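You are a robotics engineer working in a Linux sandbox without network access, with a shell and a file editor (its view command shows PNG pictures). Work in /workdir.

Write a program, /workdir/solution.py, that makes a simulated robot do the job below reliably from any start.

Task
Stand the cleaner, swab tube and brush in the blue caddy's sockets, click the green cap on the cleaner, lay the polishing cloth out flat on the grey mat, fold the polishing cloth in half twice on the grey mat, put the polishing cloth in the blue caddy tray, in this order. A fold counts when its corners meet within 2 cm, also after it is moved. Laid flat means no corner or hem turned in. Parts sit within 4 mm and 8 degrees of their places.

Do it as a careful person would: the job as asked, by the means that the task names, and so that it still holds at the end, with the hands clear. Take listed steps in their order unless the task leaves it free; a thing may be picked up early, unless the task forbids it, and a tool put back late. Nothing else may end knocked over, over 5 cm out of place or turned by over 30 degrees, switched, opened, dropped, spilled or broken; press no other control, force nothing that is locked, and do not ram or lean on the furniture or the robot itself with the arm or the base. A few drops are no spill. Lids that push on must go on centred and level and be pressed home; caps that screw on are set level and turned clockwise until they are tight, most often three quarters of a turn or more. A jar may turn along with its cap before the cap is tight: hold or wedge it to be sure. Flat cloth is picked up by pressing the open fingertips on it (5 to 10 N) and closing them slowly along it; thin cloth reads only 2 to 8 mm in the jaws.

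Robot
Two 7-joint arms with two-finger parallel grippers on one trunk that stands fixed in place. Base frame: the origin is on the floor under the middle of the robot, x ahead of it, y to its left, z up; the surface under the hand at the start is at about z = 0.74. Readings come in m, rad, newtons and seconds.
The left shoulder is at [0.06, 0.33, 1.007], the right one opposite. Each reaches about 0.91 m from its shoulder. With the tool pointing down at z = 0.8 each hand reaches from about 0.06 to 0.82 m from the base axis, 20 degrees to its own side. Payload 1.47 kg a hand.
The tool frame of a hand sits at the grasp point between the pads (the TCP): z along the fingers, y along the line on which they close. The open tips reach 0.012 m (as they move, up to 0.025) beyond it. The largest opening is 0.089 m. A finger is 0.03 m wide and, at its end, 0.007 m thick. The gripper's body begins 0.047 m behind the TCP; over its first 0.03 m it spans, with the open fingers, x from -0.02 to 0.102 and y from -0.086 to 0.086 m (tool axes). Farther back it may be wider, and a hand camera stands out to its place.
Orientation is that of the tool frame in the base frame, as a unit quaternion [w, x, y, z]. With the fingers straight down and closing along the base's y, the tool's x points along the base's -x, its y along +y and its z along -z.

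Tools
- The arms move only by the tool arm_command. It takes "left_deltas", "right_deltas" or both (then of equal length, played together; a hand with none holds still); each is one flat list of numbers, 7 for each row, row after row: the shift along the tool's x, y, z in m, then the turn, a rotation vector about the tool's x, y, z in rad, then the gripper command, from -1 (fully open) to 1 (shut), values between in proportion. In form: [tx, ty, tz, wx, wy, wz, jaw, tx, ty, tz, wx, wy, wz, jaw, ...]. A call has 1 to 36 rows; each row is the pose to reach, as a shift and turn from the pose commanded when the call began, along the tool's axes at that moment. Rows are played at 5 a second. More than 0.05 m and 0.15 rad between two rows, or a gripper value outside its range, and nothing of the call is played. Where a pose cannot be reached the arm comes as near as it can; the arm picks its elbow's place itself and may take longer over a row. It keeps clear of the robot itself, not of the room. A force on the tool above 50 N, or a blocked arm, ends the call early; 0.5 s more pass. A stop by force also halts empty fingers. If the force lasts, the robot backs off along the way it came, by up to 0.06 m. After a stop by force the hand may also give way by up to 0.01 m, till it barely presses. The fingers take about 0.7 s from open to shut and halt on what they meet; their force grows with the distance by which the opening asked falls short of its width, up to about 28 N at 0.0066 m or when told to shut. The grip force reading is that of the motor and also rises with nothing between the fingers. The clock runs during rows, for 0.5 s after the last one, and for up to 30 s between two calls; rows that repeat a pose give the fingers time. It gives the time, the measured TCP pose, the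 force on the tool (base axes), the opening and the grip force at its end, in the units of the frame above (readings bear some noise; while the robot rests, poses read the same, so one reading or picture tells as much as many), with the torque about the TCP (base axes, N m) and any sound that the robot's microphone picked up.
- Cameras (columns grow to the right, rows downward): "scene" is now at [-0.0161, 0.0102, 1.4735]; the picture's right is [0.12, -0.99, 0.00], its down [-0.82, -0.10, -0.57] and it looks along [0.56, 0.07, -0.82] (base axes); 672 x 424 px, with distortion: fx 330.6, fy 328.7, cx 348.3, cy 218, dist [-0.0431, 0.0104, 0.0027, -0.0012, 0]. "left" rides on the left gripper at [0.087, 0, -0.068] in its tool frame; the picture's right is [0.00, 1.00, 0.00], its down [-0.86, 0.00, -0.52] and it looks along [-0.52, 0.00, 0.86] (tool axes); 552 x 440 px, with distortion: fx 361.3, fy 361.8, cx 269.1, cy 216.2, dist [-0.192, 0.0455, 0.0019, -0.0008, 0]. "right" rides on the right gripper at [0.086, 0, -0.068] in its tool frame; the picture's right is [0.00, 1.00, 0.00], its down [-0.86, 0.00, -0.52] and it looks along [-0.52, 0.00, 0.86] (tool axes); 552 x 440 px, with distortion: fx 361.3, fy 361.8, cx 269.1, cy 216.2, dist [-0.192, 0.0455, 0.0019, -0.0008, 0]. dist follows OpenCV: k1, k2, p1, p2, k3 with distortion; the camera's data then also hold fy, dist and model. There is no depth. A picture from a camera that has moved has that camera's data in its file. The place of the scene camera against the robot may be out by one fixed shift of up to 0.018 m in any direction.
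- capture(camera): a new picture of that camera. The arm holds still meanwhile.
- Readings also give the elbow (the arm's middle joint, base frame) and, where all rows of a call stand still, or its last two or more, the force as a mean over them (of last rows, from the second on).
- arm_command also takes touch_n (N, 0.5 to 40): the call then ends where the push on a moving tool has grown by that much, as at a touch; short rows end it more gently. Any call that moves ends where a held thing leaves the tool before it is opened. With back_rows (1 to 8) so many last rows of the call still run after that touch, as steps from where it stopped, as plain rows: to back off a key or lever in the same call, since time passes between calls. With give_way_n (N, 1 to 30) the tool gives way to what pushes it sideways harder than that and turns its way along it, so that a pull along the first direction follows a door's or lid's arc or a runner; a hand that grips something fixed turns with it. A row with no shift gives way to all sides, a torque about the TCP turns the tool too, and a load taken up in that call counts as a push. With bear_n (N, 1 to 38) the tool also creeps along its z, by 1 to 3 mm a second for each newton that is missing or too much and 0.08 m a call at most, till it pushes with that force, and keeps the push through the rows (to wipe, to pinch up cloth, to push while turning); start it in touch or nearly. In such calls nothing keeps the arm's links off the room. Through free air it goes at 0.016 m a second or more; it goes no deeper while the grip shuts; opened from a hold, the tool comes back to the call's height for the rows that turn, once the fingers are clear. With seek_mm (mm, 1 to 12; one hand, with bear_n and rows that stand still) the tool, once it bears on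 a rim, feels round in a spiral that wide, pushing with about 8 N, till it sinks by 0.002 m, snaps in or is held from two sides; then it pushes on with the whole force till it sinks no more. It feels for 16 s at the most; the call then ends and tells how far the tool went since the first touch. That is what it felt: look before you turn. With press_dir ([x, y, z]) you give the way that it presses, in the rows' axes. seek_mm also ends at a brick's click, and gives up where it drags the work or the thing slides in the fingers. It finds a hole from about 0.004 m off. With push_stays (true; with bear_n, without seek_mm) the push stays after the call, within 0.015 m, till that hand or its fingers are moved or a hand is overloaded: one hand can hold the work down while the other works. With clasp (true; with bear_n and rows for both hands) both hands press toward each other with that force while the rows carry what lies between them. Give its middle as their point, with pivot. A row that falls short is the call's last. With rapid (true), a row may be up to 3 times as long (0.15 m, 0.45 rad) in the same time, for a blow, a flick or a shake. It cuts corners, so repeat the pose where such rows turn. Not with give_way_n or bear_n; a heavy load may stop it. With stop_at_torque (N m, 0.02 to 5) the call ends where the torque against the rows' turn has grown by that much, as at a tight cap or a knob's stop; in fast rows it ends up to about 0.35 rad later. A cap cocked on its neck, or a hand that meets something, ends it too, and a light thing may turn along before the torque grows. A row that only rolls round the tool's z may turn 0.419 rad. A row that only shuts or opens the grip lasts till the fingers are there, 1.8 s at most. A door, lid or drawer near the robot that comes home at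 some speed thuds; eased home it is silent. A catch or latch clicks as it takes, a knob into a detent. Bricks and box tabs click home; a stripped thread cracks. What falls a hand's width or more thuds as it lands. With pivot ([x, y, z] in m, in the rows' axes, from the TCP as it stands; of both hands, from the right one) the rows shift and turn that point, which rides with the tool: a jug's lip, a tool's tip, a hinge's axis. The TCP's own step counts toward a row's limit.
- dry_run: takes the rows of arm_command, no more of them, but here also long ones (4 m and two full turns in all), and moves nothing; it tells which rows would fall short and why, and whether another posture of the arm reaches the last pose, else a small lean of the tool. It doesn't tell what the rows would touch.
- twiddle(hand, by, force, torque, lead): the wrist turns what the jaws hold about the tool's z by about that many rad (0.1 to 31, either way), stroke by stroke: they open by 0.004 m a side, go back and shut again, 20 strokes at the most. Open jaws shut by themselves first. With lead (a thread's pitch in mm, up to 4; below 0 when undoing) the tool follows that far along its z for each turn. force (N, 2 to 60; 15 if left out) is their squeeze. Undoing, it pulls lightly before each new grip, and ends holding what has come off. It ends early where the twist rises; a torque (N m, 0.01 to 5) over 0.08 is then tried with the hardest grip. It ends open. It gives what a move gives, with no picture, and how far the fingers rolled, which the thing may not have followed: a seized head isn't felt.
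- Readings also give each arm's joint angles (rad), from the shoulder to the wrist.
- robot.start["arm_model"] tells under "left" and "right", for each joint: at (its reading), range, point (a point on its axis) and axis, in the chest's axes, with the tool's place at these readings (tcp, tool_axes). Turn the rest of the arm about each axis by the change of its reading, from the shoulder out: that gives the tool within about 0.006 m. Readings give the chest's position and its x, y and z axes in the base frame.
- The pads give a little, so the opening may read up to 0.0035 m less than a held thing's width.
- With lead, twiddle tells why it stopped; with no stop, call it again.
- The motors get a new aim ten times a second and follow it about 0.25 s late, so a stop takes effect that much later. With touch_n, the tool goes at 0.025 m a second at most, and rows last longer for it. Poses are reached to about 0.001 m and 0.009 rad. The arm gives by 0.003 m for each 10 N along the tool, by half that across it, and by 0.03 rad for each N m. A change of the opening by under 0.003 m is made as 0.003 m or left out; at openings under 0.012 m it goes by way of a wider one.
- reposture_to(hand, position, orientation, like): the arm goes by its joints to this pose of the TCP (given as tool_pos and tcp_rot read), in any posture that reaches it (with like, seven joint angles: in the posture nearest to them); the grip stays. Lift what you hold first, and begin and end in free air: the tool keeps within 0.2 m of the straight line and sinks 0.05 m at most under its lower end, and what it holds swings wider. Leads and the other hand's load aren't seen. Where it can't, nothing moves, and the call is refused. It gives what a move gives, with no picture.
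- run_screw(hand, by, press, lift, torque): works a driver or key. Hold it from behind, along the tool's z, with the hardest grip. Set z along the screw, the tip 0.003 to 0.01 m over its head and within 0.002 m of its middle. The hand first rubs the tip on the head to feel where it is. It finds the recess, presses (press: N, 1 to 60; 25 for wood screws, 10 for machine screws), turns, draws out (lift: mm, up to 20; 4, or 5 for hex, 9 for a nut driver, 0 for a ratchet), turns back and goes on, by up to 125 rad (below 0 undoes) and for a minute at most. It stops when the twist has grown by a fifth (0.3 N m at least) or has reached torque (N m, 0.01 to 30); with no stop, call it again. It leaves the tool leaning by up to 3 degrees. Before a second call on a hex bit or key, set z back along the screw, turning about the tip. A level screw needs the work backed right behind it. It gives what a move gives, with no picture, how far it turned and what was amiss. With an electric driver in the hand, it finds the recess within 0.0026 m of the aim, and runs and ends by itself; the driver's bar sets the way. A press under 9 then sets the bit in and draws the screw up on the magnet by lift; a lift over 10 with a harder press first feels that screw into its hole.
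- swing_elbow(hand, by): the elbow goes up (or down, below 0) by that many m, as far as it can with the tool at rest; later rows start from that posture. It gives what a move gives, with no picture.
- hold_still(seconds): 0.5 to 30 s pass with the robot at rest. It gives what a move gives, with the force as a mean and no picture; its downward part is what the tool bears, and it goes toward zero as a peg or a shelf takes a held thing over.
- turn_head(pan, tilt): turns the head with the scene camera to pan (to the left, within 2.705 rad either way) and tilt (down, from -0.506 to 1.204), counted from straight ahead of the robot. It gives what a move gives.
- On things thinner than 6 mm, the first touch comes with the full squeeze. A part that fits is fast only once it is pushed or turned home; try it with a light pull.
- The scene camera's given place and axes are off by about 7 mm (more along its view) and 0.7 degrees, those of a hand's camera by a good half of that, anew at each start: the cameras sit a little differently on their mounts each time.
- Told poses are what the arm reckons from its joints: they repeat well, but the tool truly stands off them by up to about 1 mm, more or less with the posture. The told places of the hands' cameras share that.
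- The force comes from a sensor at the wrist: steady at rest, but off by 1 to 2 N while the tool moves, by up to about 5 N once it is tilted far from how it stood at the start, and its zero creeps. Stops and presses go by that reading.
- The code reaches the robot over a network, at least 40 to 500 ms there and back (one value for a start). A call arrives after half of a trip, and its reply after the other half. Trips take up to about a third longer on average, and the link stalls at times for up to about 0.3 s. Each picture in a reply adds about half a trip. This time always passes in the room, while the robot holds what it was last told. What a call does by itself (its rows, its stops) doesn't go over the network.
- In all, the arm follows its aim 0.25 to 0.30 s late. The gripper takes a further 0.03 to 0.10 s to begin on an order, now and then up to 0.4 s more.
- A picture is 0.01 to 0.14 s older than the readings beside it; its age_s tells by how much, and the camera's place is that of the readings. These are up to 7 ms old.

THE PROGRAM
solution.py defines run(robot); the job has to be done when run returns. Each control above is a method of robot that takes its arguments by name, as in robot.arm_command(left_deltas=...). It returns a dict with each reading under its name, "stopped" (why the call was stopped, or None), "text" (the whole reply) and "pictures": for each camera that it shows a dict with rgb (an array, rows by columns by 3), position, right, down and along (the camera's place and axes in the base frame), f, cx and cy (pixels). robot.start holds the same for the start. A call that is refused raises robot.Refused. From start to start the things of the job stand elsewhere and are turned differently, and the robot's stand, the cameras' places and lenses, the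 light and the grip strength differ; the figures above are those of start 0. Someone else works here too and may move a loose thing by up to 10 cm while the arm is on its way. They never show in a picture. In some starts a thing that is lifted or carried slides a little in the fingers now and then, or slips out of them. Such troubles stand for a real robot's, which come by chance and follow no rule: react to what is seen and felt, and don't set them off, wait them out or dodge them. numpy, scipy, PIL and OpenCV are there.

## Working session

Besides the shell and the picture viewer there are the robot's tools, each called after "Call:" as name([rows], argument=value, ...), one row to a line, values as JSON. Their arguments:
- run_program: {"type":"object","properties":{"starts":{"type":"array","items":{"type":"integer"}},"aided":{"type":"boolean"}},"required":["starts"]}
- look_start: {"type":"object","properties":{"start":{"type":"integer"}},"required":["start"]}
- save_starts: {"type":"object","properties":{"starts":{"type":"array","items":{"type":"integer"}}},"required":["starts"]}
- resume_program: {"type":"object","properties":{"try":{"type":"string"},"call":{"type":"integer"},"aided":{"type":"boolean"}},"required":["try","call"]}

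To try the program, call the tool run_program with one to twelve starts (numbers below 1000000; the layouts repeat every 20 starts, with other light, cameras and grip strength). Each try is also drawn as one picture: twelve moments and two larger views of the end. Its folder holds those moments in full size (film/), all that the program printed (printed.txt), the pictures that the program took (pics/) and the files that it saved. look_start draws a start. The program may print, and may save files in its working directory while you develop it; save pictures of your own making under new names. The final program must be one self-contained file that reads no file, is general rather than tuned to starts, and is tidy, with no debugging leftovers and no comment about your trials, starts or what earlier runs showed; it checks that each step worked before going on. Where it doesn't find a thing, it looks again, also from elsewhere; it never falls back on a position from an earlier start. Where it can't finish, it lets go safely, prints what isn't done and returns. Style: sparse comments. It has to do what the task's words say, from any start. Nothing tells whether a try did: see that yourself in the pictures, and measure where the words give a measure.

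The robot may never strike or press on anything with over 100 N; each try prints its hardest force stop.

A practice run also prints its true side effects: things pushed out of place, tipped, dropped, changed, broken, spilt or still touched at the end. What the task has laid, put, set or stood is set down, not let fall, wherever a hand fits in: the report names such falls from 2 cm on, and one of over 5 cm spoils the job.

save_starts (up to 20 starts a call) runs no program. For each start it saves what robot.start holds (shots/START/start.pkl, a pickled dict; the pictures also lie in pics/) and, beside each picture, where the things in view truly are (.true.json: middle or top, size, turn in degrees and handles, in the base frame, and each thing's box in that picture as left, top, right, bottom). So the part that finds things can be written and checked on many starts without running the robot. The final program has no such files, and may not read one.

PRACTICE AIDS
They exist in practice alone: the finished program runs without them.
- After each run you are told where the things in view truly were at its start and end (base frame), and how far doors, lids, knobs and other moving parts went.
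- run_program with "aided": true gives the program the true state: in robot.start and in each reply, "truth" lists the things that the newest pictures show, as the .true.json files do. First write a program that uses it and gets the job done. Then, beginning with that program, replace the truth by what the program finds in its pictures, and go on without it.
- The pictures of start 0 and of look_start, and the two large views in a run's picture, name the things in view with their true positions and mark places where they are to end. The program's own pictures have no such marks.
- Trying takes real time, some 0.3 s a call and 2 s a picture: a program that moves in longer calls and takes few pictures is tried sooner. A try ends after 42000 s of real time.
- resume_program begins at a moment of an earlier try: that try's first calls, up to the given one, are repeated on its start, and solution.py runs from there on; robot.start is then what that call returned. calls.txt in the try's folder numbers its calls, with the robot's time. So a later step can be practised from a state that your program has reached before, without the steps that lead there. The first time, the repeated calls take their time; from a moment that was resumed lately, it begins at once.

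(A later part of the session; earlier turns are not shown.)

```bash
cd /workdir && cat src/a_core.py src/b_mat.py
```

```text
"""Pack the cleaning caddy: stand the three items in their sockets, cap the cleaner,
spread the polishing cloth on the mat, fold it twice and put it in the tray."""
import cv2
import numpy as np
from scipy import ndimage
from scipy.optimize import least_squares
from scipy.spatial.transform import Rotation

OPEN = 0.0888
UP = np.array([0.0, 0.0, 1.0])


class Unfinished(Exception):
    pass


def unit(v):
    return v / max(np.linalg.norm(v), 1e-9)


def heading(angle):
    return np.array([np.cos(angle), np.sin(angle)])


def bearing(v):
    return float(np.arctan2(v[1], v[0]))


def perp(v):
    return np.array([-v[1], v[0]])


def nearest_turn(angle, to, period=2 * np.pi):
    return (angle - to + period / 2) % period - period / 2 + to


def lifted(xy, z):
    xy = np.asarray(xy, float)[..., :2]
    return np.concatenate([xy, np.full(xy.shape[:-1] + (1,), z)], -1)


def attitude(yaw, tilt=(0.0, 0.0)):
    """Tool axes for fingers down, turned by yaw, then swung towards the level vector tilt."""
    swing = Rotation.from_rotvec([tilt[1], -tilt[0], 0.0])
    return (swing * Rotation.from_euler("yz", [np.pi, yaw])).as_matrix()


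def tip_reach(gap):
    """How far the fingertips stand beyond the TCP at this opening."""
    return float(np.interp(gap, [0, 0.015, 0.03, 0.05, 0.07, OPEN],
                           [0.0245, 0.0252, 0.0248, 0.0228, 0.0187, 0.0124]))


# ---------------------------------------------------------------- cameras

class View:
    """A picture with its camera model; mount is a correction (shift, turn) in camera axes."""

    def __init__(self, picture, mount=np.zeros(6)):
        self.picture = picture
        self.rgb = np.asarray(picture["rgb"], np.uint8)
        axes = Rotation.from_matrix(np.array([picture[k] for k in ("right", "down", "along")]).T)
        self.origin = np.asarray(picture["position"], float) + axes.apply(mount[:3])
        self.axes = (axes * Rotation.from_rotvec(mount[3:])).as_matrix()
        self.focal = np.array([picture["f"], picture.get("fy", picture["f"])])
        self.centre = np.array([picture["cx"], picture["cy"]])
        self.dist = np.asarray(picture.get("dist", np.zeros(5)), float)

    def _distort(self, n):
        k1, k2, p1, p2, k3 = self.dist
        x, y = n[..., 0], n[..., 1]
        r = x * x + y * y
        gain = 1 + r * (k1 + r * (k2 + r * k3))
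        return np.stack([x * gain + 2 * p1 * x * y + p2 * (r + 2 * x * x),
                         y * gain + p1 * (r + 2 * y * y) + 2 * p2 * x * y], -1)

    def project(self, points):
        local = (np.asarray(points, float) - self.origin) @ self.axes
        n = np.clip(local[..., :2] / np.maximum(local[..., 2:], 1e-4), -1.6, 1.6)
        return self._distort(n) * self.focal + self.centre

    def rays(self, pixels):
        seen = (np.asarray(pixels, float) - self.centre) / self.focal
        n = seen.copy()
        for _ in range(15):
            n = n + seen - self._distort(n)
        return lifted(n, 1.0) @ self.axes.T

    def on_plane(self, pixels, z):
        rays = self.rays(pixels)
        return self.origin + rays * (z - self.origin[2]) / np.minimum(rays[..., 2:], -1e-3)

    def sample(self, image, points, outside=0):
        pixels = self.project(points).astype(np.float32)
        values = cv2.remap(image, pixels.reshape(-1, pixels.shape[-2], 2), None, cv2.INTER_LINEAR,
                           borderValue=(outside,) * 4)
        return values.reshape(pixels.shape[:-1] + image.shape[2:])


# ---------------------------------------------------------------- arms

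class Hand:
    """One arm. A pose is [x, y, z, yaw, tilt x, tilt y, opening]."""

    def __init__(self, rig, name):
        self.rig, self.name = rig, name
        self.side = 1 if name == "left" else -1
        self.shoulder = np.array([0.06, 0.33 * self.side, 1.007])
        self.mount = np.zeros(6)
        self.gap = self.width if self.width > 0.01 else 0.0
        self.busy = False

    def read(self, what):
        return np.array(self.rig.state[f"{self.name}_{what}"], float)

    @property
    def position(self):
        return self.read("tool_pos")

    @property
    def width(self):
        return float(self.read("grip_width"))

    @property
    def axes(self):
        return Rotation.from_quat(np.roll(self.read("tcp_rot"), -1)).as_matrix()

    @property
    def pose(self):
        axes = self.axes
        tilt = unit(axes[:2, 2]) * np.arccos(np.clip(-axes[2, 2], -1, 1))
        upright = attitude(0.0) @ attitude(0.0, tilt).T @ axes
        # The wrist joint's reading tells which whole turn the yaw is in.
        rough = self.easy_yaw(self.position) + self.side * self.read("joint angles")[6]
        return np.r_[self.position, nearest_turn(bearing(-upright[:, 0]), rough), tilt, self.gap]

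    def easy_yaw(self, xy):
        """The yaw in the middle of the wrist's travel."""
        return bearing(np.asarray(xy)[:2] - self.shoulder[:2]) + self.side * np.pi

    def at(self, base=None, xy=None, z=None, yaw=None, tilt=None, gap=None):
        pose = np.array(self.pose if base is None else base, float)
        for where, value in ((slice(0, 2), xy), (2, z), (3, yaw), (slice(4, 6), tilt), (6, gap)):
            if value is not None:
                pose[where] = np.asarray(value)[:2] if isinstance(where, slice) else value
        return pose

    def stretch(self, pose):
        """Distance from the shoulder to the wrist at this pose."""
        along = attitude(pose[3], pose[4:6])[:, 2]
        arm = pose[:3] - 0.247 * along - self.shoulder
        height = arm @ along
        return np.hypot(height, np.linalg.norm(arm - height * along) - 0.076)

    def leaned(self, pose, limit=0.62):
        """The pose, with the fingers swung outwards as far as the reach asks for."""
        pose = np.array(pose, float)
        outwards = unit(pose[:2] - self.shoulder[:2])
        for _ in range(60):
            if self.stretch(pose) <= limit:
                break
            pose[4:6] += 0.02 * outwards
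        return pose

    def tips_at(self, point, yaw, gap, tilt=(0.0, 0.0), limit=0.63):
        """A pose within reach that has the fingertips at this point."""
        reach = tip_reach(gap)
        pose = self.leaned(np.r_[point + reach * UP, yaw, tilt, gap], limit)
        pose[:3] = point - reach * attitude(yaw, pose[4:6])[:, 2]
        return pose

    @property
    def tips(self):
        return self.position + tip_reach(self.width) * self.axes[:, 2]

    def go(self, *poses, **options):
        return self.rig.move({self: poses}, **options)

    def grip(self, gaps, **options):
        """Rows that stand still and only work the fingers."""
        self.gap = gaps[-1]
        rows = [v for gap in gaps for v in (0, 0, 0, 0, 0, 0, jaw_command(gap))]
        return self.rig.call("arm_command", **{self.name + "_deltas": rows}, **options)

    def sink(self, depth, **options):
        """Rows that go straight down, slowly."""
        down = -UP @ self.axes
        rows = [float(v) for d in np.linspace(0, depth, 21)[1:] for v in (*d * down, 0, 0, 0, jaw_command(self.gap))]
        return self.rig.call("arm_command", **{self.name + "_deltas": rows}, **options)

    def look(self):
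        return View(self.rig.call("capture", camera=self.name)["pictures"][self.name], self.mount)

    def viewpoint(self, target, height, yaw, slant=0.0):
        """A pose whose camera looks at target from this height, slant off the vertical."""
        tilt = heading(yaw) * (slant - 0.43)
        eye = np.asarray(target, float) + lifted(-heading(yaw) * height * np.tan(slant), height)
        return np.r_[eye - attitude(yaw, tilt) @ [0.087, 0.0, -0.068], yaw, tilt, OPEN]


def jaw_command(gap):
    return float(np.clip(1 - 2 * gap / OPEN, -1, 1))


class Rig:
    def __init__(self, robot):
        self.robot = robot
        self.state = dict(robot.start)
        self.left, self.right = Hand(self, "left"), Hand(self, "right")
        self.hands = (self.left, self.right)

    def call(self, control, **arguments):
        reply = getattr(self.robot, control)(**arguments)
        self.state.update(reply)
        return reply

    def move(self, paths, step=0.04, **options):
        """Run the hands through their poses together. Returns None, or why they stopped."""
        hands = list(paths)
        knots = np.array([[hand.pose, *paths[hand]] for hand in hands]).swapaxes(0, 1)
        rows = []
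        for a, b in zip(knots, knots[1:]):
            change = np.abs(b - a)
            count = max(np.linalg.norm(change[:, :3], axis=1).max() / step,
                        np.linalg.norm(change[:, 3:6], axis=1).max() / 0.125, change[:, 6].max() / 0.03)
            rows += list(np.linspace(a, b, max(int(np.ceil(count)), 1) + 1)[1:])
        for part in np.array_split(np.array(rows), -(-len(rows) // 36)):
            deltas = {}
            for hand, poses in zip(hands, part.swapaxes(0, 1)):
                position, axes = hand.position, hand.axes
                deltas[hand.name + "_deltas"] = [float(v) for p in poses for v in (
                    *((p[:3] - position) @ axes),
                    *Rotation.from_matrix(axes.T @ attitude(p[3], p[4:6])).as_rotvec(), jaw_command(p[6]))]
                hand.gap = poses[-1, 6]
            reply = self.call("arm_command", **deltas, **options)
            if reply["stopped"]:
                return reply["stopped"]
            if "bear_n" not in options and any(np.linalg.norm(hand.position - pose[:3]) > 0.012
                                               for hand, pose in zip(hands, part[-1])):
                return "fell short"
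        return None


# ---------------------------------------------------------------- the mat

MAT_SIDE = 0.36


class Mat:
    """The grey mat; its frame (ahead, left, up from its middle) is the frame of the work."""

    def __init__(self, x, y, z, angle):
        self.centre, self.z, self.angle = np.array([x, y]), z, angle
        self.ahead = heading(angle)
        self.left = perp(self.ahead)

    def point(self, ahead=0.0, left=0.0, up=0.0):
        return lifted(self.centre + ahead * self.ahead + left * self.left, self.z + up)

    def local(self, xy):
        return (np.asarray(xy)[..., :2] - self.centre) @ np.array([self.ahead, self.left]).T


def plan_grid(centre, half, cell, z):
    """Points of a level square, x along the rows and y along the columns."""
    steps = np.arange(-half, half + cell / 2, cell)
    return lifted(np.stack(np.meshgrid(steps, steps, indexing="ij"), -1) + np.asarray(centre)[:2], z)


def chroma(rgb):
    rgb = np.asarray(rgb, np.float32)
    return np.ptp(rgb, axis=-1) / (rgb.max(-1) + 8)


def rough_mat(view, z):
    """The square that is plain grey inside and lighter all round, or None."""
    cell, best = 0.005, (0.0, None)
    grid = plan_grid((0.55, 0.0), 0.6, cell, z)
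    plan = view.sample(view.rgb, grid).astype(np.float32)
    light = np.log(plan.mean(-1) + 5)
    plain = ((chroma(plan) < 0.3) & (plan.mean(-1) > 35)).astype(np.float32)
    along = np.linspace(-0.16, 0.16, 17)
    for angle in np.radians(np.arange(-20, 21, 4)):
        score = np.zeros_like(light)
        for normal in (heading(angle + k * np.pi / 2) for k in range(4)):
            def shifted(image, out, side):
                return np.roll(image, tuple(-np.rint((out * normal + side * perp(normal)) / cell).astype(int)), (0, 1))
            for side in along:
                inner, outer = MAT_SIDE / 2 - 0.008, MAT_SIDE / 2 + 0.008
                step = np.clip(shifted(light, outer, side) - shifted(light, inner, side), -0.3, 0.3) / 0.3
                score += step * shifted(plain, outer, side) * shifted(plain, inner, side) / (4 * len(along))
        where = np.unravel_index(np.argmax(score), score.shape)
        if score[where] > best[0]:
            best = (score[where], Mat(*grid[where], angle))
    return best[1] if best[0] > 0.4 else None


def mat_edge_pixels(view, mat, search):
    """Pixels on the mat's four edges, and the edge that each belongs to."""
    pixels, edges = [], []
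    across = np.arange(-search - 0.004, search + 0.004, 0.0005)
    for k in range(4):
        normal = heading(mat.angle + k * np.pi / 2)
        feet = mat.centre + MAT_SIDE / 2 * normal + np.linspace(-0.168, 0.168, 43)[:, None] * perp(normal)
        strips = view.sample(view.rgb.astype(np.float32), lifted(feet[:, None] + across[:, None] * normal, mat.z))
        slopes = ndimage.gaussian_filter1d(strips.mean(-1), 2.0, order=1)
        for foot, strip, slope in zip(feet, strips, slopes):
            i = 8 + int(np.argmax(slope[8:-8]))
            inner, outer = strip[i - 8], strip[i + 8]
            if inner.mean() > 35 and 1.1 < outer.mean() / inner.mean() < 2.6 and chroma([inner, outer]).max() < 0.3:
                weight = np.maximum(slope[i - 6:i + 7] - 0.3 * slope[i], 0)
                offset = weight @ across[i - 6:i + 7] / weight.sum()
                pixels.append(view.project(lifted(foot + offset * normal, mat.z)))
                edges.append(k)
    return np.reshape(pixels, (-1, 2)), np.array(edges, int)


def calibrate(pictures, mat):
    """Fit the mat, at its given height, and each camera's mount to the mat's edges. pictures: a list for each camera."""
    def mount(x, n):
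        return x[4 + 6 * n:10 + 6 * n]

    def misfit(x, found):
        errors = []
        for n, picture, (pixels, edges) in found:
            normals = heading(x[2] + edges * np.pi / 2).T
            points = View(picture, mount(x, n)).on_plane(pixels, mat.z)[:, :2]
            errors.append((np.sum((points - x[:2]) * normals, 1) - MAT_SIDE / 2 - x[3]) / 0.0004)
        spread = np.r_[0.001, np.tile([0.004] * 3 + [0.008] * 3, len(pictures))]
        return np.concatenate(errors + [x[3:] / spread])

    x = np.r_[mat.centre, mat.angle, np.zeros(1 + 6 * len(pictures))]
    for search in (0.035, 0.012, 0.004):
        found = [(n, p, mat_edge_pixels(View(p, mount(x, n)), Mat(*x[:2], mat.z, x[2]), search))
                 for n, shots in enumerate(pictures) for p in shots]
        fit = least_squares(misfit, x, args=(found,), loss="cauchy", f_scale=search * 250, x_scale=0.001)
        x = fit.x
    good = np.abs(fit.fun) < 2.5
    log('CAL', good.sum() / len(found), good.mean(), np.median(np.abs(fit.fun)))
    if good.sum() < 40 * len(found) or good.mean() < 0.6:
        return None, []
    return Mat(*x[:2], mat.z, x[2]), [mount(x, n) for n in range(len(pictures))]


def table_edge(view, mat):
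    """How far ahead of the mat's middle the table's near edge lies (below 0), or None."""
    aheads = -MAT_SIDE / 2 - np.arange(0.008, 0.16, 0.001)
    strips = view.sample(view.rgb, np.array([[mat.point(a, l) for a in aheads] for l in np.linspace(-0.1, 0.15, 11)]))
    light = np.median(strips.mean(-1), axis=0)
    dark = light < 0.6 * light[:6].mean()
    return aheads[np.argmax(dark)] if dark.any() and light[np.argmax(dark) + 2:][:1].sum() > 0 else None
```

```bash
cd /workdir && cat src/c_cloth_see.py src/d_bench.py src/z_dev.py
```

```text
# ---------------------------------------------------------------- seeing the cloth

CLOTH_SIDE = 0.30


def yellowness(rgb):
    """About 1 on the cloth, 0 elsewhere, and in proportion across its outline."""
    rgb = cv2.GaussianBlur(rgb.astype(np.float32), (0, 0), 0.6)
    red, green, blue = np.moveaxis(rgb, -1, 0)
    excess = np.minimum(red, green) - blue
    sure = (excess > 0.25 * rgb.max(-1) + 4) & (green > 0.68 * red) & (green < 1.2 * red)
    weight = cv2.erode(sure.astype(np.float32), np.ones((3, 3)))
    level = cv2.blur(excess * weight, (9, 9)) / (cv2.blur(weight, (9, 9)) + 1e-6)
    edge = np.clip(excess / np.maximum(level, 20), 0, 1) * (level > 0)
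    return np.maximum(edge, weight)


class Corner:
    """A bend of the outline: its tip, the two edges leaving it, and where they stop running straight."""

    def __init__(self, ring, index):
        arms = [ring[(index + way * np.arange(1, 330)) % len(ring)] for way in (1, -1)]
        middles = [arm[6:36].mean(0) for arm in arms]
        self.edges = [np.linalg.svd(arm[6:36] - m, full_matrices=False)[2][0] for arm, m in zip(arms, middles)]
        self.edges = [e * np.sign(e @ (m - ring[index])) for e, m in zip(self.edges, middles)]
        self.angle = np.degrees(np.arccos(np.clip(self.edges[0] @ self.edges[1], -1, 1)))
        self.inward = unit(self.edges[0] + self.edges[1])
        run = np.linalg.lstsq(np.array([self.edges[0], -self.edges[1]]).T, middles[1] - middles[0], rcond=None)[0]
        self.tip = ring[index]
        self.blunt = np.linalg.norm(middles[0] + run[0] * self.edges[0] - self.tip)
        self.ends = []
        for arm in arms:
            for n in range(12, len(arm), 3):
                if np.abs((arm[6:n] - arm[6]) @ perp(unit(arm[n] - arm[6]))).max() > 0.002 + 0.00002 * n:
                    break
            self.ends.append(arm[n - 5])
        self.lengths = [np.linalg.norm(end - self.tip) for end in self.ends]
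        self.square = 72 < self.angle < 108 and min(self.lengths) > 0.03 and self.blunt < 0.008


class Outline:
    """The cloth's outline on the table top, counter-clockwise in steps of 1 mm."""

    CELL = 0.001

    def __init__(self, view, centre, z):
        self.view, self.z = view, z
        self.grid = plan_grid(centre, 0.4, self.CELL, z)
        plan = view.sample(yellowness(view.rgb), self.grid)
        mask = cv2.morphologyEx((plan > 0.5).astype(np.uint8), cv2.MORPH_OPEN, np.ones((3, 3)))
        contours = cv2.findContours(mask, cv2.RETR_EXTERNAL, cv2.CHAIN_APPROX_NONE)[0]
        contour = max(contours, key=cv2.contourArea, default=np.zeros((1, 1, 2), np.int32))
        self.mask = cv2.drawContours(np.zeros_like(mask), [contour], -1, 1, -1)
        self.area = self.mask.sum() * self.CELL ** 2
        self.corners = []
        if self.area < 0.004:
            return
        self.centre = self.grid[self.mask > 0].mean(0)[:2]
        ring = ndimage.gaussian_filter1d(self.grid[contour[:, 0, 1], contour[:, 0, 0], :2], 1.5, 0, mode="wrap")
        if cv2.contourArea(ring.astype(np.float32), True) < 0:
            ring = ring[::-1]
        run = np.r_[0, np.cumsum(np.linalg.norm(np.diff(ring, axis=0), axis=1))]
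        self.ring = ring = np.stack([np.interp(np.arange(0, run[-1], 0.001), run, c) for c in ring.T], -1)
        before, after = ring - np.roll(ring, 16, 0), np.roll(ring, -16, 0) - ring
        turn = np.arctan2(np.sum(perp(before.T).T * after, 1), np.sum(before * after, 1))
        peaks = (turn == ndimage.maximum_filter1d(turn, 31, mode="wrap")) & (turn > 0.6)
        self.corners = [Corner(ring, i) for i in np.flatnonzero(peaks)]

    def depth(self, xy):
        """How far inside the outline this point lies."""
        return cv2.pointPolygonTest(self.ring.astype(np.float32), tuple(map(float, xy)), True)

    def farthest(self, origin):
        return self.ring[np.argmax(np.linalg.norm(self.ring - origin, axis=1))]

    def corner_near(self, xy, within=0.025):
        near = [c for c in self.corners if np.linalg.norm(c.tip - xy) < within]
        return min(near, key=lambda c: np.linalg.norm(c.tip - xy), default=None)

    def hems(self):
        """Pairs of square corners that one whole hem joins."""
        square = [c for c in self.corners if c.square]
        return [(a, b) for a in square for b in square
                if -0.03 < np.linalg.norm(b.tip - a.tip) - CLOTH_SIDE < 0.012
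                and min(a.edges[0] @ unit(b.tip - a.tip), b.edges[1] @ unit(a.tip - b.tip)) > 0.96]

    def box(self):
        """Corners of the smallest rectangle round the outline."""
        return cv2.boxPoints(cv2.minAreaRect(self.ring.astype(np.float32) * 1000)) / 1000.0

    def quad(self):
        """The four outermost points, counter-clockwise from the near right one."""
        box = self.box()
        tips = [self.ring[np.argmax(self.ring @ (unit(box[k] - box[k - 1]) + unit(box[k] - box[k - 3])))]
                for k in range(4)]
        return np.array(sorted(tips, key=lambda p: bearing(p - self.centre)))


# ---------------------------------------------------------------- the bench

ROUGH_HEIGHT = 0.74


def hands_gap(a, b, camera=0.075):
    """Level distance between the middle lines of two hands, each from its fingers to its camera."""
    lines = [pose[:2] - np.linspace(0, camera, 5)[:, None] * heading(pose[3]) for pose in (a, b)]
    return np.linalg.norm(lines[0][:, None] - lines[1], axis=-1).min()


class Bench(Rig):
    """The robot at its bench: knows the mat, and where the hands wait."""

    mat = edge = None

    def other(self, hand):
        return self.right if hand is self.left else self.left

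    def parked(self, hand):
        return hand.at(xy=(0.38, self.mat.centre[1] + hand.side * 0.38), z=1.02, yaw=hand.side * 2.7,
                       tilt=(0, 0), gap=OPEN)

    def raised(self, hand):
        return hand.leaned(hand.at(z=max(hand.position[2], self.mat.z + 0.15)))

    def park(self, *hands):
        return self.move({h: [self.raised(h), self.parked(h)] for h in hands})

    def unwind(self):
        """Bring back upright an elbow that has wandered, before the shoulder runs out of travel."""
        wound = [hand for hand in self.hands if abs(hand.read("joint angles")[2]) > 0.9]
        if not wound or any(hand.busy for hand in self.hands):
            return
        self.park(*self.hands)
        for hand in wound:
            pose = self.parked(hand)
            out = bearing(pose[:2] - hand.shoulder[:2])
            like = [-hand.side * out, -0.3, 0, 2.0, 0, 1.2, hand.side * (pose[3] - hand.easy_yaw(pose))]
            before = hand.read("joint angles")
            try:
                self.call("reposture_to", hand=hand.name, position=pose[:3].tolist(), like=[float(q) for q in like],
                          orientation=np.roll(Rotation.from_matrix(attitude(pose[3])).as_quat(), 1).tolist())
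            except self.robot.Refused as refusal:
                log('REFUSED', refusal)
                self.call("swing_elbow", hand=hand.name, by=0.3)
            log('UNWIND', hand.name, before, np.array(like), hand.read("joint angles"))

    def alone(self, hand, *poses):
        """Take one hand through these poses while the other, unless it is busy, makes room."""
        self.unwind()
        other = self.other(hand)
        paths = {hand: [self.raised(hand), *poses]}
        if not other.busy and np.linalg.norm(other.position - self.parked(other)[:3]) > 0.02:
            paths[hand].insert(0, self.raised(hand))
            paths[other] = [self.raised(other)] + [self.parked(other)] * (len(poses) + 1)
        return self.move(paths) and hand.go(*poses)

    def approach(self, poses, up):
        """Bring the hands to this height above their poses. Two hands turn while they are well apart."""
        def above(hand, height, aside=0.0):
            pose = poses[hand]
            return hand.leaned(hand.at(pose, xy=pose[:2] + aside * hand.side * self.mat.left, z=pose[2] + height), 0.645)
        if len(poses) == 1:
            hand, = poses
            return self.alone(hand, above(hand, 0.1), above(hand, up))
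        if hands_gap(*poses.values()) < 0.14:
            return "too close"
        if hands_gap(self.left.pose, self.right.pose, 0) < 0.32:
            self.move({h: [self.raised(h), h.leaned(h.at(self.raised(h), xy=h.position[:2] + 0.08 * h.side * self.mat.left))]
                       for h in poses})
        self.unwind()
        return self.move({h: [self.raised(h), above(h, 0.13, 0.09), above(h, 0.06), above(h, up)] for h in poses})

    def picture(self, hand, aim, height, yaw, slant):
        self.alone(hand, hand.leaned(hand.viewpoint(lifted(aim, self.mat.z), height, yaw, slant)))
        return hand.look()

    def find_mat(self):
        self.mat = rough_mat(View(self.state["pictures"]["scene"]), ROUGH_HEIGHT)
        if not self.mat:
            self.mat = Mat(0.55, 0.0, ROUGH_HEIGHT, 0.0)
        for ahead, left in ((0, 0), (0, 0.15), (0, -0.15), (-0.1, 0), (0.1, 0)):
            aim = self.mat.point(ahead, left)
            found = rough_mat(self.picture(self.left, aim, 0.42, np.pi, 0.1), ROUGH_HEIGHT)
            if found:
                return found
        raise Unfinished("the grey mat is not in sight")

    def feel_table(self):
        hand = self.right
        pose = hand.tips_at(self.mat.point(-0.02, -0.05, 0.02), -np.pi, 0.0)
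        self.alone(hand, hand.at(pose, z=pose[2] + 0.12), pose)
        if not hand.go(hand.at(pose, z=pose[2] - 0.04), step=0.002, touch_n=3):
            raise Unfinished("the table is not where it should be")
        return hand.tips[2]

    def survey(self):
        """Find the mat and the table's near edge, and calibrate both hand cameras on the mat."""
        self.mat = self.find_mat()
        self.mat.z = self.feel_table(); log('TOUCH', self.mat.z)
        shots = [[], []]
        for offset in (0.0, 0.5, -0.5):
            for hand, pictures in zip(self.hands[::-1], shots[::-1]):
                for turn, height, slant in ((-1.3, 0.4, 0.35), (0, 0.42, 0.1), (0, 0.28, 0.45), (1.3, 0.34, 0.0)):
                    yaw = hand.easy_yaw(self.mat.centre) + (turn + offset) * hand.side
                    pictures.append(self.picture(hand, self.mat.centre, height, yaw, slant).picture)
            mat, mounts = calibrate(shots, self.mat)
            edges = [table_edge(View(p, m), mat) for pictures, m in zip(shots, mounts) for p in pictures]
            if any(edges):
                self.mat, (self.left.mount, self.right.mount) = mat, mounts
                self.edge = np.median([e for e in edges if e])
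                log('MAT', self.mat.centre, self.mat.z, self.mat.angle, *mounts, self.edge, edges)
                return
        raise Unfinished("the edges of the grey mat and of the table are not clear")


# ---------------------------------------------------------------- DEV
import pickle as _pk, time as _tm
_T0 = _tm.time(); _LOG = open('log.txt', 'w'); TRUTH = {}; _N = [0]
def log(*a):
    with np.printoptions(precision=4, suppress=True, linewidth=200):
        print('[%d]' % _N[0], *a, file=_LOG, flush=True)
_call = Rig.call
def _dev_call(self, control, **a):
    r = _call(self, control, **a); _N[0] += 1
    for t in r.get('truth') or []: TRUTH[t['name']] = t
    if control == 'capture':
        c = a['camera']; h = {'left': self.left, 'right': self.right}.get(c)
        p = dict(r['pictures'][c]); p['rgb'] = None
        _pk.dump(dict(pic=p, mount=h.mount if h else np.zeros(6), truth=dict(TRUTH), state={k: v for k, v in self.state.items() if k not in ('pictures', 'arm_model', 'truth', 'text')}), open('v%03d_%s.pkl' % (_N[0], c), 'wb'))
        t = TRUTH.get('polishing cloth')
        if t and 'own_corners' in t: log('  pic', c, t['own_corners'], t['lies_open'], t['top_z'])
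    else:
        opts = {k: v for k, v in a.items() if not k.endswith('_deltas')}
        for h in self.hands:
            if h.name + '_deltas' in a or a.get('hand') == h.name:
                log('  .', h.name[0], 't%.0f r%.0f' % (r['time'], _tm.time() - _T0), np.round(h.pose, 3), 'w', h.width, 'F', h.read('force'), opts or '', (r['stopped'] or '')[:90], '|' + r['text'].split('\n')[-1][:200] if not r['text'].split('\n')[-1].startswith(('head', 'stopped')) else '')
    return r
Rig.call = _dev_call
_init = Rig.__init__
def _dev_init(self, robot):
    _init(self, robot)
    for t in robot.start.get('truth') or []: TRUTH[t['name']] = t
Rig.__init__ = _dev_init
_KEYS = {0.4514: 0, 0.4545: 1, 0.4513: 2, 0.3882: 3, 0.4318: 4, 0.3903: 5, 0.4376: 6, 0.483: 7, 0.4424: 8, 0.438: 9, 0.4608: 15, 0.4254: 11, 0.4566: 12, 0.3902: 13, 0.439: 14, 0.3803: 16, 0.3904: 17, 0.3743: 18, 0.4682: 19}
def which(rig): return _KEYS.get(rig.robot.start['left_tool_pos'][0], -1)
def gaps(tag, *more):
    t = TRUTH.get('polishing cloth')
    if not t: return log('SEE', tag, *more)
    C = np.array(t['own_corners']); log('SEE', tag, t['lies_open'], np.round([1000 * np.linalg.norm(C[k] - C[k - 1]) for k in range(4)]), np.round([1000 * np.linalg.norm(C[k] - C[k - 2]) for k in range(2)]), 'z', np.round(1000 * (C[:, 2] - 0.74)), *more)
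_NAMES = {'cleaner': 'screen cleaner', 'swab tube': 'swab tube', 'brush': 'dust brush', 'cap': 'cleaner cap'}
def true_foot(item, foot):
    t = TRUTH.get(_NAMES[item.name])
    if not t: return ''
    p = np.r_[t['centre'][:2], t['foot_top_z'][0]]
    return 'true %s' % p if foot is None else 'err %s' % np.round(1000 * (foot - p), 1)
```

```bash
cd /workdir && cat src/e_cloth.py
```

```text
# ---------------------------------------------------------------- handling the cloth

PINCH_GAP = 0.036
HOLDING = 0.0007
WRIST_TRAVEL = 2.85


class Spot:
    """Where to pinch, and the direction of the ridge that the pinch raises."""

    def __init__(self, xy, ridge):
        self.xy, self.ridge = np.asarray(xy, float), unit(np.asarray(ridge, float))


def edge_spot(outline, tip, way, distance):
    """On the outline this far from tip, counter-clockwise for way 1, with the ridge across the edge."""
    index = np.argmin(np.linalg.norm(outline.ring - tip, axis=1)) + way * int(1000 * distance)
    before, here, after = outline.ring[(index + np.array([-15, 0, 15])) % len(outline.ring)]
    inward = perp(unit(after - before))
    return Spot(here + 0.017 * inward, inward)


def corner_spot(outline, tip, along, way):
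    """Next to a corner, with the ridge along the hem that leaves it this way if there is room for that."""
    xy = tip + 0.019 * along + 0.04 * way * perp(along)
    if EXP['edge'] and outline.depth(xy) > 0.012: return Spot(xy - 0.034 * way * perp(along), along)
    if outline.depth(xy + 0.018 * way * perp(along)) > 0.008:
        return Spot(xy, along)
    return edge_spot(outline, tip, way, 0.05)


def tip_spot(outline, tip):
    inward = unit(outline.ring[np.linalg.norm(outline.ring - tip, axis=1) < 0.06].mean(0) - tip)
    return Spot(tip + 0.032 * inward, inward)


class Cloth:
    """The moves that the hands make with the cloth.

    Held cloth is carried through stations (ahead, left, up, swing) in the mat's frame: the place of
    the middle between the fingertips, and how far the held line is turned from lying across the mat.
    """

    def __init__(self, bench):
        self.bench, self.mat = bench, bench.mat
        self.left, self.right = bench.hands
        self.where = self.mat.point(0, 0.2)[:2]
        self.yaws, self.span, self.swing = {}, 0.0, 0.0

    def view(self, hand, where, turn=0.0, slant=0.12, height=0.46):
        aim = lifted(where, self.mat.z)
        yaw = nearest_turn(self.mat.angle + np.pi + turn, hand.easy_yaw(aim))
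        self.bench.alone(hand, hand.leaned(hand.viewpoint(aim, height, yaw, slant)))
        return Outline(hand.look(), where, self.mat.z + 0.001)

    def look(self, hand=None):
        for _ in range(3):
            where = self.where
            outline = self.view(hand or (self.left if self.mat.local(where)[1] > -0.15 else self.right), where)
            if not outline.corners:
                raise Unfinished("the cloth is not in sight")
            self.where = outline.centre
            if np.abs(self.where - where).max() < 0.06:
                break
        return outline

    def grip_pose(self, hand, spot, swing, stations, partner=None, gap=PINCH_GAP):
        """The pose for a pinch, with a yaw that lets the wrist follow the stations."""
        def cost(yaw):
            strain = max([abs(yaw - hand.easy_yaw(spot.xy))] + [
                abs(yaw - swing + s[3] - hand.easy_yaw(self.mat.point(s[0], s[1] + 0.12 * hand.side * bool(partner))))
                for s in stations])
            facing = -heading(yaw) @ unit(partner.xy - spot.xy) if partner else 0
            return strain + 9 * (strain > WRIST_TRAVEL) + 1.3 * facing
        yaw = min(bearing(spot.ridge) + np.pi * np.arange(-3, 4), key=cost)
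        return hand.tips_at(lifted(spot.xy, self.mat.z), yaw, gap, limit=0.645)

    def pinch(self, poses):
        """Press the open fingertips on the cloth, close them slowly and lift a little."""
        stop = self.bench.approach(poses, 0.008)
        if stop:
            log('STOP', stop)
            return False
        hands, closing = list(poses), [1] * 7 + [0.83, 0.67, 0.5, 0.33, 0.17, 0, 0, 0]
        for attempt in range(3):
            if attempt:
                poses = {h: h.at(p, xy=p[:2] + 0.007 * unit(self.where - p[:2]), gap=0.05) for h, p in poses.items()}
                self.bench.move({h: [h.at(z=p[2] + 0.015), h.at(p, z=p[2] + 0.015), h.at(p, z=p[2] + 0.006)]
                                 for h, p in poses.items()})
            self.bench.move({h: [h.at(gap=p[6] * t) for t in closing] for h, p in poses.items()}, bear_n=8)
            poses = {h: p for h, p in poses.items() if h.width < HOLDING}
            if not poses:
                break
        self.bench.move({h: [h.at(z=h.position[2] + (0.01 if poses else 0.03))] for h in hands}, step=0.015)
        for hand in hands:
            hand.busy = True
        log('PINCH', attempt, [h.width for h in hands])
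        return self.holds()

    def holds(self):
        return all(hand.width > HOLDING for hand in self.bench.hands if hand.busy)

    def take_up(self, swing=None):
        """Begin to carry what is pinched."""
        hands = [hand for hand in self.bench.hands if hand.busy]
        line = hands[0].tips[:2] - hands[-1].tips[:2]
        self.span = np.linalg.norm(line)
        self.swing = nearest_turn(bearing(line) - bearing(self.mat.left), 0.0) if swing is None else swing
        self.yaws = {hand: hand.pose[3] - self.swing for hand in hands}
        return self.mat.local((hands[0].tips + hands[-1].tips) / 2)

    def carry(self, *stations, step=0.04, **options):
        def pose(hand, ahead, left, up, swing):
            aside = hand.side * self.span / 2 * perp(heading(self.mat.angle + swing))
            return hand.tips_at(self.mat.point(ahead, left, up) + lifted(aside, 0), self.yaws[hand] + swing, 0.0)
        stop = self.bench.move({h: [pose(h, *s) for s in stations] for h in self.yaws}, step=step, **options)
        if stop and not options:
            log('STOP', stop)
            self.bench.move({h: [pose(h, *stations[-1])] for h in self.yaws}, step=step)

    def hoist(self, left, up):
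        """Lift the cloth with both hands until it hangs across the mat, and pull it taut."""
        start, end = np.r_[self.take_up(), 0.03, self.swing], np.array([-0.1, left, up, 0.0])
        self.span = min(self.span - 0.012, 0.26)
        self.carry(*[np.r_[start + (end - start) * t] + [0, 0, 0.25 * up * np.sin(np.pi * t), 0]
                     for t in (0.2, 0.4, 0.6, 0.8, 1)])
        self.span = 0.42
        self.carry(end, step=0.008, touch_n=2.2)
        self.span = np.linalg.norm(self.left.tips - self.right.tips) - 0.007
        log('SPAN', self.span, self.left.width, self.right.width)

    def comb(self, left, hang, *onwards):
        """Hang the cloth in front of the table and draw it up over the edge, which straightens its hem."""
        edge = self.bench.edge
        self.carry((edge - 0.042, left, hang + 0.04, 0), (edge - 0.042, left, 0.55 * hang, 0))
        self.carry((edge + 0.018, left, 0.48 * hang, 0), *onwards, step=0.025)

    def lay(self, left, hang, end):
        self.comb(left, hang, (end - 0.15, left, 0.2 * hang, 0), (end - 0.03, left, 0.013, 0), (end, left, 0.004, 0))

    def release(self, gap=0.04):
        hands = [hand for hand in self.bench.hands if hand.busy]
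        if hands:
            self.bench.move({h: [h.at(gap=gap * t) for t in (0.25, 0.5, 0.75, 1, 1)]
                             + [h.at(gap=gap, z=h.position[2] + 0.02)] for h in hands})
        for hand in hands:
            hand.busy = False

    def pinch_pair(self, a, b, left=0.0):
        """Pinch two spots, each with the hand that suits it."""
        def share(pair):
            spots = dict(zip(self.bench.hands, pair))
            swing = nearest_turn(bearing(pair[0].xy - pair[1].xy) - bearing(self.mat.left), 0.0)
            stations = [(self.bench.edge - 0.04, left, 0, 0), (0.12, left, 0, 0)]
            poses = {h: self.grip_pose(h, s, swing, stations, spots[self.bench.other(h)]) for h, s in spots.items()}
            return abs(swing) + 6 * max(np.linalg.norm(p[4:6]) for p in poses.values()), poses
        return self.pinch(min(map(share, ((a, b), (b, a))), key=lambda s: s[0])[1])

    def plough(self, strokes):
        """Turn flaps out: one finger pins the cloth behind the flap while the other opens against it.

        A stroke is the flap's edge, the direction and the flap's length.
        """
        def pose(hand, gap, up, glide=0.0):
            edge, way, _ = strokes[hand]
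            yaws = bearing(perp(way)) + np.pi * np.arange(-2, 3)
            yaw = min(yaws, key=lambda y: abs(y - hand.easy_yaw(edge)) + hand.side * heading(y) @ self.mat.left)
            middle = lifted(edge + (gap / 2 - 0.026 + glide) * way, self.mat.z + up + 0.015 * gap)
            return hand.tips_at(middle, yaw, gap, 0.03 * way, 0.645)
        stop = self.bench.approach({h: pose(h, 0.012, 0) for h in strokes}, 0.006)
        if stop:
            log('STOP', stop)
            return
        self.bench.move({h: [h.pose] * 8 for h in strokes}, bear_n=4)
        low = {h: h.position[2] - pose(h, 0.012, 0)[2] - 0.0012 for h in strokes}; log('LOW', low.values())
        self.bench.move({h: [pose(h, gap, low[h]) for gap in np.r_[0.012, np.linspace(0.012, OPEN, 22), OPEN]] for h in strokes})
        self.bench.move({h: [pose(h, OPEN, low[h] + 0.003), *[pose(h, OPEN, low[h] + up, max(0.025, 2 * length - 0.06))
                                                              for up in (0.003, 0.03)]]
                         for h, (_, _, length) in strokes.items()}, step=0.012)

    def press(self, lines, force=3.0, seconds=0.0):
        """Press each hand's shut fingers on the start of its line and slide them to its end."""
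        def pose(hand, k, up):
            a, b = lines[hand]
            yaw = nearest_turn(bearing(perp(b - a)), hand.easy_yaw(a), np.pi)
            return hand.tips_at(lifted(lines[hand][k], self.mat.z + up), yaw, 0.0, limit=0.645)
        stop = self.bench.approach({h: pose(h, 0, 0) for h in lines}, 0.008)
        if stop:
            log('STOP', stop)
            return
        low = 0.001 - 0.0003 * force
        self.bench.move({h: [pose(h, 0, 0.003), pose(h, 0, low), pose(h, 0, low), pose(h, 1, low)] for h in lines}, step=0.01)
        if seconds:
            self.bench.call("hold_still", seconds=seconds)
        self.bench.move({h: [h.at(z=h.position[2] + 0.04)] for h in lines})


class Spreading(Cloth):
    """From a heap to a flat square."""

    def draw_out(self, spot):
        """Hang the cloth from one spot and lay it out at full length. The left hand keeps hold."""
        pose = self.grip_pose(self.left, spot, 0.0, [])
        if not self.pinch({self.left: pose}):
            return False
        self.take_up(pose[3] - nearest_turn(self.mat.angle, self.left.easy_yaw(self.mat.centre), np.pi))
        here = self.mat.local(self.left.tips)
        self.carry((*here, 0.3, self.swing), (-0.03, -0.12, 0.43, 0), (-0.03, -0.12, 0.43, 0))
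        self.carry((-0.03, -0.12, 0.4, 0), (-0.03, -0.07, 0.365, 0), (-0.03, 0.26, 0.03, 0), (-0.03, 0.29, 0.015, 0), step=0.025)
        self.where = self.mat.point(-0.03, 0.05)[:2]
        return self.holds()

    def head_spot(self, outline, by_corner):
        corners = [c for c in outline.corners if c.square and min(c.lengths) > 0.07]
        if not (corners and by_corner):
            return tip_spot(outline, outline.farthest(outline.centre))
        corner = max(corners, key=lambda c: min(c.lengths))
        return corner_spot(outline, corner.tip, corner.edges[0], 1)

    def tail_spot(self, outline, head):
        """A point on the edge some way from the end opposite head, well off the line between the two."""
        tail = outline.farthest(head)
        corner = outline.corner_near(tail, 0.02)
        options = [edge_spot(outline, tail, 1 - 2 * k, distance) for k in (0, 1)
                   for distance in np.arange(0.06, max(corner.lengths[k] - 0.02 if corner else 0, 0.125), 0.01)]
        options = [spot for spot in options if np.linalg.norm(spot.xy - head) > 0.2]
        return max(options, default=tip_spot(outline, tail),
                   key=lambda s: abs((s.xy - head) @ perp(unit(tail - head))) + 0.25 * np.linalg.norm(s.xy - tail))

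    def open_up(self, spot):
        """Lay the cloth so that its lowest corners come out."""
        if self.draw_out(spot):
            outline = self.view(self.right, self.mat.point(-0.02, 0.0)[:2]); log('SEE tail')
            if outline.corners:
                tail = self.tail_spot(outline, self.left.tips[:2])
                pose = self.grip_pose(self.right, tail, 0.0, [(self.bench.edge, 0.04, 0, 0)], Spot(self.left.tips[:2], (1, 0)))
                if self.pinch({self.right: pose}):
                    self.hoist(0.04, 0.33)
                    self.lay(0.04, 0.26, 0.1)
                    self.where = self.mat.point(0.0, 0.04)[:2]
        self.release()

    def lay_by_edge(self, a, b):
        """Hang the cloth from two spots on one hem and lay it on the mat. Returns whether they were taken."""
        taken = self.pinch_pair(a, b)
        if taken:
            self.hoist(0.0, 0.31)
            self.lay(0.0, 0.27, 0.1)
            self.where = self.mat.centre
        self.release()
        return taken

    def edge_grips(self, outline):
        """Pairs of spots by which a hem can be taken, the likeliest first."""
        grips = []
        for a, b in sorted(outline.hems(), key=self.hem_cost):
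            along = unit(b.tip - a.tip)
            grips.append((corner_spot(outline, a.tip, along, 1), corner_spot(outline, b.tip, -along, -1)))
        edges = [(c, k) for c in outline.corners for k in (0, 1)
                 if 70 < c.angle < 115 and c.blunt < 0.02 and c.lengths[k] > 0.2 and outline.area > 0.044]
        for corner, k in sorted(edges, key=lambda e: -min(e[0].lengths[e[1]], 0.27) + 3 * e[0].blunt):
            along, way = unit(corner.ends[k] - corner.tip), 1 - 2 * k
            grips.append((corner_spot(outline, corner.tip, along, way),
                          edge_spot(outline, corner.tip, way, min(corner.lengths[k] - 0.015, 0.25))))
        return grips

    def hem_cost(self, hem):
        a, b = hem
        far = max(min(np.linalg.norm(c.tip - h.shoulder[:2]) for h in self.bench.hands) for c in hem)
        return (1 - abs(self.mat.left @ unit(a.tip - b.tip)) + 60 * max(a.blunt, b.blunt)
                + (perp(b.tip - a.tip) @ self.mat.ahead < -0.2) + 20 * max(far - 0.7, 0) + (abs(a.angle - 90) + abs(b.angle - 90)) / 100)

    def turned_in(self, outline, hem):
        """Where the two corners opposite this hem should be, for those that are not there."""
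        a, b = hem
        inward = perp(unit(b.tip - a.tip))
        missing = []
        for corner, k in ((a, 1), (b, 0)):
            side = unit(corner.ends[k] - corner.tip) if corner.lengths[k] > 0.12 else inward
            place = corner.tip + (CLOTH_SIDE - 0.005) * unit(side if side @ inward > 0.95 else inward)
            found = outline.corner_near(place, 0.035)
            if not (found and found.angle < 108 and found.blunt < 0.008
                    and np.linalg.norm(found.tip - corner.tip) > CLOTH_SIDE - 0.024):
                missing.append(place)
        return missing

    def turn_out(self, outline, hem, missing):
        a, b = sorted((hem[0].tip, hem[1].tip), key=lambda tip: -tip @ self.mat.left)
        inward = perp(unit(hem[1].tip - hem[0].tip))

        def stroke(place, way):
            length = 0.001 * next((k for k in range(90) if outline.depth(place - 0.001 * k * way) > 0), 90)
            flap = min(length, 0.046) if len(missing) == 2 else length
            return place - (length + flap) * way, way, flap
        if len(missing) == 1:
            place, = missing
            hand = self.left if self.mat.local(place)[1] > 0 else self.right
            self.plough({hand: stroke(place, unit(place - (a + b) / 2 - CLOTH_SIDE / 2 * inward))})
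            return
        inset = 0.02 if EXP['lip'] == 'C' else 0.035
        strokes = {hand: stroke(tip + inset * hand.side * unit(b - a) + 0.293 * inward, inward)
                   for hand, tip in zip(self.bench.hands, (a, b))}
        log('LIP', EXP['lip'], strokes.values())
        if EXP['lip'] != 'C':
            return self.plough(strokes)
        if self.pinch_pair(*[Spot(edge + 0.005 * way, perp(way)) for edge, way, _ in strokes.values()]):
            here, lip = self.take_up(), max(s[2] for s in strokes.values())
            way = self.mat.local(self.mat.centre + inward)
            self.carry(*[(*here + d * way, up, self.swing) for d, up in ((lip, 0.04), (2 * lip, 0.015), (2 * lip + 0.01, 0.006))], step=0.015)
        self.release()

    def smooth(self, outline):
        """Draw the wrinkles out along the near and the far hem."""
        tips = outline.quad()
        for right, left in ((0, 3), (1, 2)):
            ends = {self.left: tips[left], self.right: tips[right]}
            starts = {hand: tip + 0.045 * unit(outline.centre - tip) for hand, tip in ends.items()}
            self.press({hand: (starts[hand], (starts[hand] + ends[hand]) / 2) for hand in ends})

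    def shift(self, outline):
        """Slide the cloth to the middle of the mat, and square to it."""
        tips = self.mat.local(outline.quad())
        middle, side = tips.mean(0), unit(tips[2] + tips[3] - tips[0] - tips[1])
        lead = np.clip(-4 * middle[0], -0.08, 0.08)
        self.press({hand: (self.mat.point(*middle + 0.125 * hand.side * side - lead * perp(side))[:2],
                           self.mat.point(lead, 0.127 * hand.side)[:2]) for hand in self.bench.hands})
        self.where = self.mat.centre

    def is_square(self, outline):
        tips = outline.quad()
        corners = [outline.corner_near(tip, 0.012) for tip in tips]
        return (all(c and c.angle < 108 and c.blunt < 0.008 for c in corners)
                and np.linalg.norm(tips - np.roll(tips, 1, 0), axis=1).min() > CLOTH_SIDE - 0.02)

    def spread(self):
        wiped = smoothed = shifted = failed = opened = 0
        laid_from = 0.0
        for _ in range(30):
            outline = self.look()
            EXP['edge'] = EXP['lip'] == 'F' and not failed and not wiped
            grips = self.edge_grips(outline); EXP['edge'] = False
            q = outline.quad(); gaps('area %.4f' % outline.area, [(int(c.angle), int(1000 * c.blunt), [int(100 * l) for l in c.lengths]) for c in outline.corners if c.angle < 125], len(outline.hems()), len(grips), np.round(1000 * np.linalg.norm(q - np.roll(q, 1, 0), axis=1)), np.round(1000 * np.abs(self.mat.local(outline.ring)).max()))
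            share = outline.area / CLOTH_SIDE ** 2
            flat = self.is_square(outline) and share > (0.9 if smoothed else 0.92)
            overhang = np.abs(self.mat.local(outline.ring)).max() - MAT_SIDE / 2
            if flat and overhang < (0.015 if shifted else 0.003):
                return outline
            if _tm.time() - _T0 > BUDGET: break
            hem = min(outline.hems(), key=lambda h: len(self.turned_in(outline, h)) + 0.1 * self.hem_cost(h), default=None)
            nearly = hem and share > 0.72
            missing = self.turned_in(outline, hem) if nearly else []
            if flat and shifted < 3:
                shifted += 1; log('ACT shift')
                self.shift(outline)
            elif missing and wiped < 2:
                wiped += 1; log('ACT wipe', missing)
                self.turn_out(outline, hem, missing)
            elif nearly and not missing and not smoothed:
                smoothed += 1; log('ACT smooth')
                self.smooth(outline)
            elif grips and failed < 2 and (nearly or outline.area > laid_from + 0.004):
                log('ACT hem' + EXP['lip'], failed)
                if self.lay_by_edge(*grips[0 if EXP['lip'] == 'F' else failed % len(grips)]):
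                    wiped, smoothed, shifted, failed, laid_from = 0, 0, 0, 0, outline.area
                else:
                    failed += 1
            else:
                wiped, smoothed, shifted, failed, laid_from = 0, 0, 0, 0, 0.0; log('ACT open')
                opened += 1
                self.open_up(self.head_spot(outline, opened % 3 > 0))
        raise Unfinished("the cloth is not laid flat")


class Folding(Spreading):
    """Each fold lifts the cloth by its middle line, so that both halves hang alike."""

    def corner_heights(self, outline):
        """The corners in space, from this picture and a second one from the side."""
        second = self.view(self.left, outline.centre, np.pi / 2, 0.45, 0.42)
        points = []
        for tip, other in zip(outline.quad(), second.quad()):
            rays = [(o.view.origin, unit(lifted(p, o.z) - o.view.origin)) for o, p in ((outline, tip), (second, other))]
            across = [np.eye(3) - np.outer(ray, ray) for _, ray in rays]
            points.append(np.linalg.solve(sum(across), sum(a @ origin for a, (origin, _) in zip(across, rays))))
        return np.array(points)

    def fold_once(self, tips):
        a, b = (tips[0] + tips[1]) / 2, (tips[2] + tips[3]) / 2
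        across = unit(b - a)
        spots = Spot(a + INSET * across, perp(tips[1] - tips[0])), Spot(b - INSET * across, perp(tips[2] - tips[3]))
        if self.pinch_pair(*spots):
            self.hoist(0.0, 0.19)
            self.lay(0.0, 0.15, 0.04)
            self.where = self.mat.point(-0.03, 0)[:2]
        self.release(0.03)

    def fold_again(self, outline, under):
        """The half on side under (1 left, -1 right) ends at the bottom, and the fold towards the tray."""
        tips = outline.quad()
        spot = Spot(tips.mean(0), perp(tips[2] + tips[3] - tips[0] - tips[1]))
        yaw = nearest_turn(bearing(spot.ridge), np.pi, np.pi)
        if self.pinch({self.left: self.left.tips_at(lifted(spot.xy, self.mat.z), yaw, GAP2)}):
            self.take_up(yaw - self.mat.angle - np.pi + under * np.pi / 2)
            self.carry((*self.mat.local(spot.xy), 0.17, self.swing), step=0.025)
            arc = [(-0.13 + 0.135 * np.sin(t), 0.03 + 0.14 * np.cos(t), 0.06 - 0.012 * t, -t) for t in np.linspace(0, np.pi / 2, 7)]
            self.comb(0.17, 0.15, *arc, (0.005, -0.08, 0.015, -np.pi / 2), (0.005, -0.11, 0.008, -np.pi / 2))
            self.where = self.mat.point(0, -0.05)[:2]
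        self.release(0.03)

    def stow(self, outline, tray):
        """One finger pins the stack while the other pushes its fold up against it; then draw it into the tray."""
        hand, tips = self.right, outline.quad()
        fold = (tips[0] + tips[1]) / 2
        out = -perp(unit(tips[1] - tips[0]))
        yaw = nearest_turn(bearing(perp(out)), -np.pi, np.pi)

        def pose(gap, up):
            return hand.tips_at(lifted(fold + (0.004 - PINCH_GAP + gap / 2) * out, self.mat.z + up), yaw, gap, -0.08 * out, 0.645)
        self.bench.alone(hand, pose(PINCH_GAP, 0.08), pose(PINCH_GAP, 0.008))
        hand.grip([PINCH_GAP] * 7, bear_n=8)
        low = hand.tips[2] - self.mat.z - 0.002
        hand.go(*[pose(gap, low) for gap in np.r_[np.linspace(PINCH_GAP, 0, 9), 0, 0]])
        hand.go(hand.at(z=self.mat.z + 0.05), step=0.015)
        hand.busy = True; log('PINCH', hand.width)
        if self.holds():
            self.take_up(yaw - self.mat.angle + np.pi)
            ahead, left = self.mat.local(tray) - [0.01, 0]
            self.carry((ahead, left + 0.15, 0.045, 0), (ahead, left + 0.03, 0.045, 0), (ahead, left - 0.053, 0.015, 0), step=0.025)
            self.where = tray
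        self.release(0.045)
```

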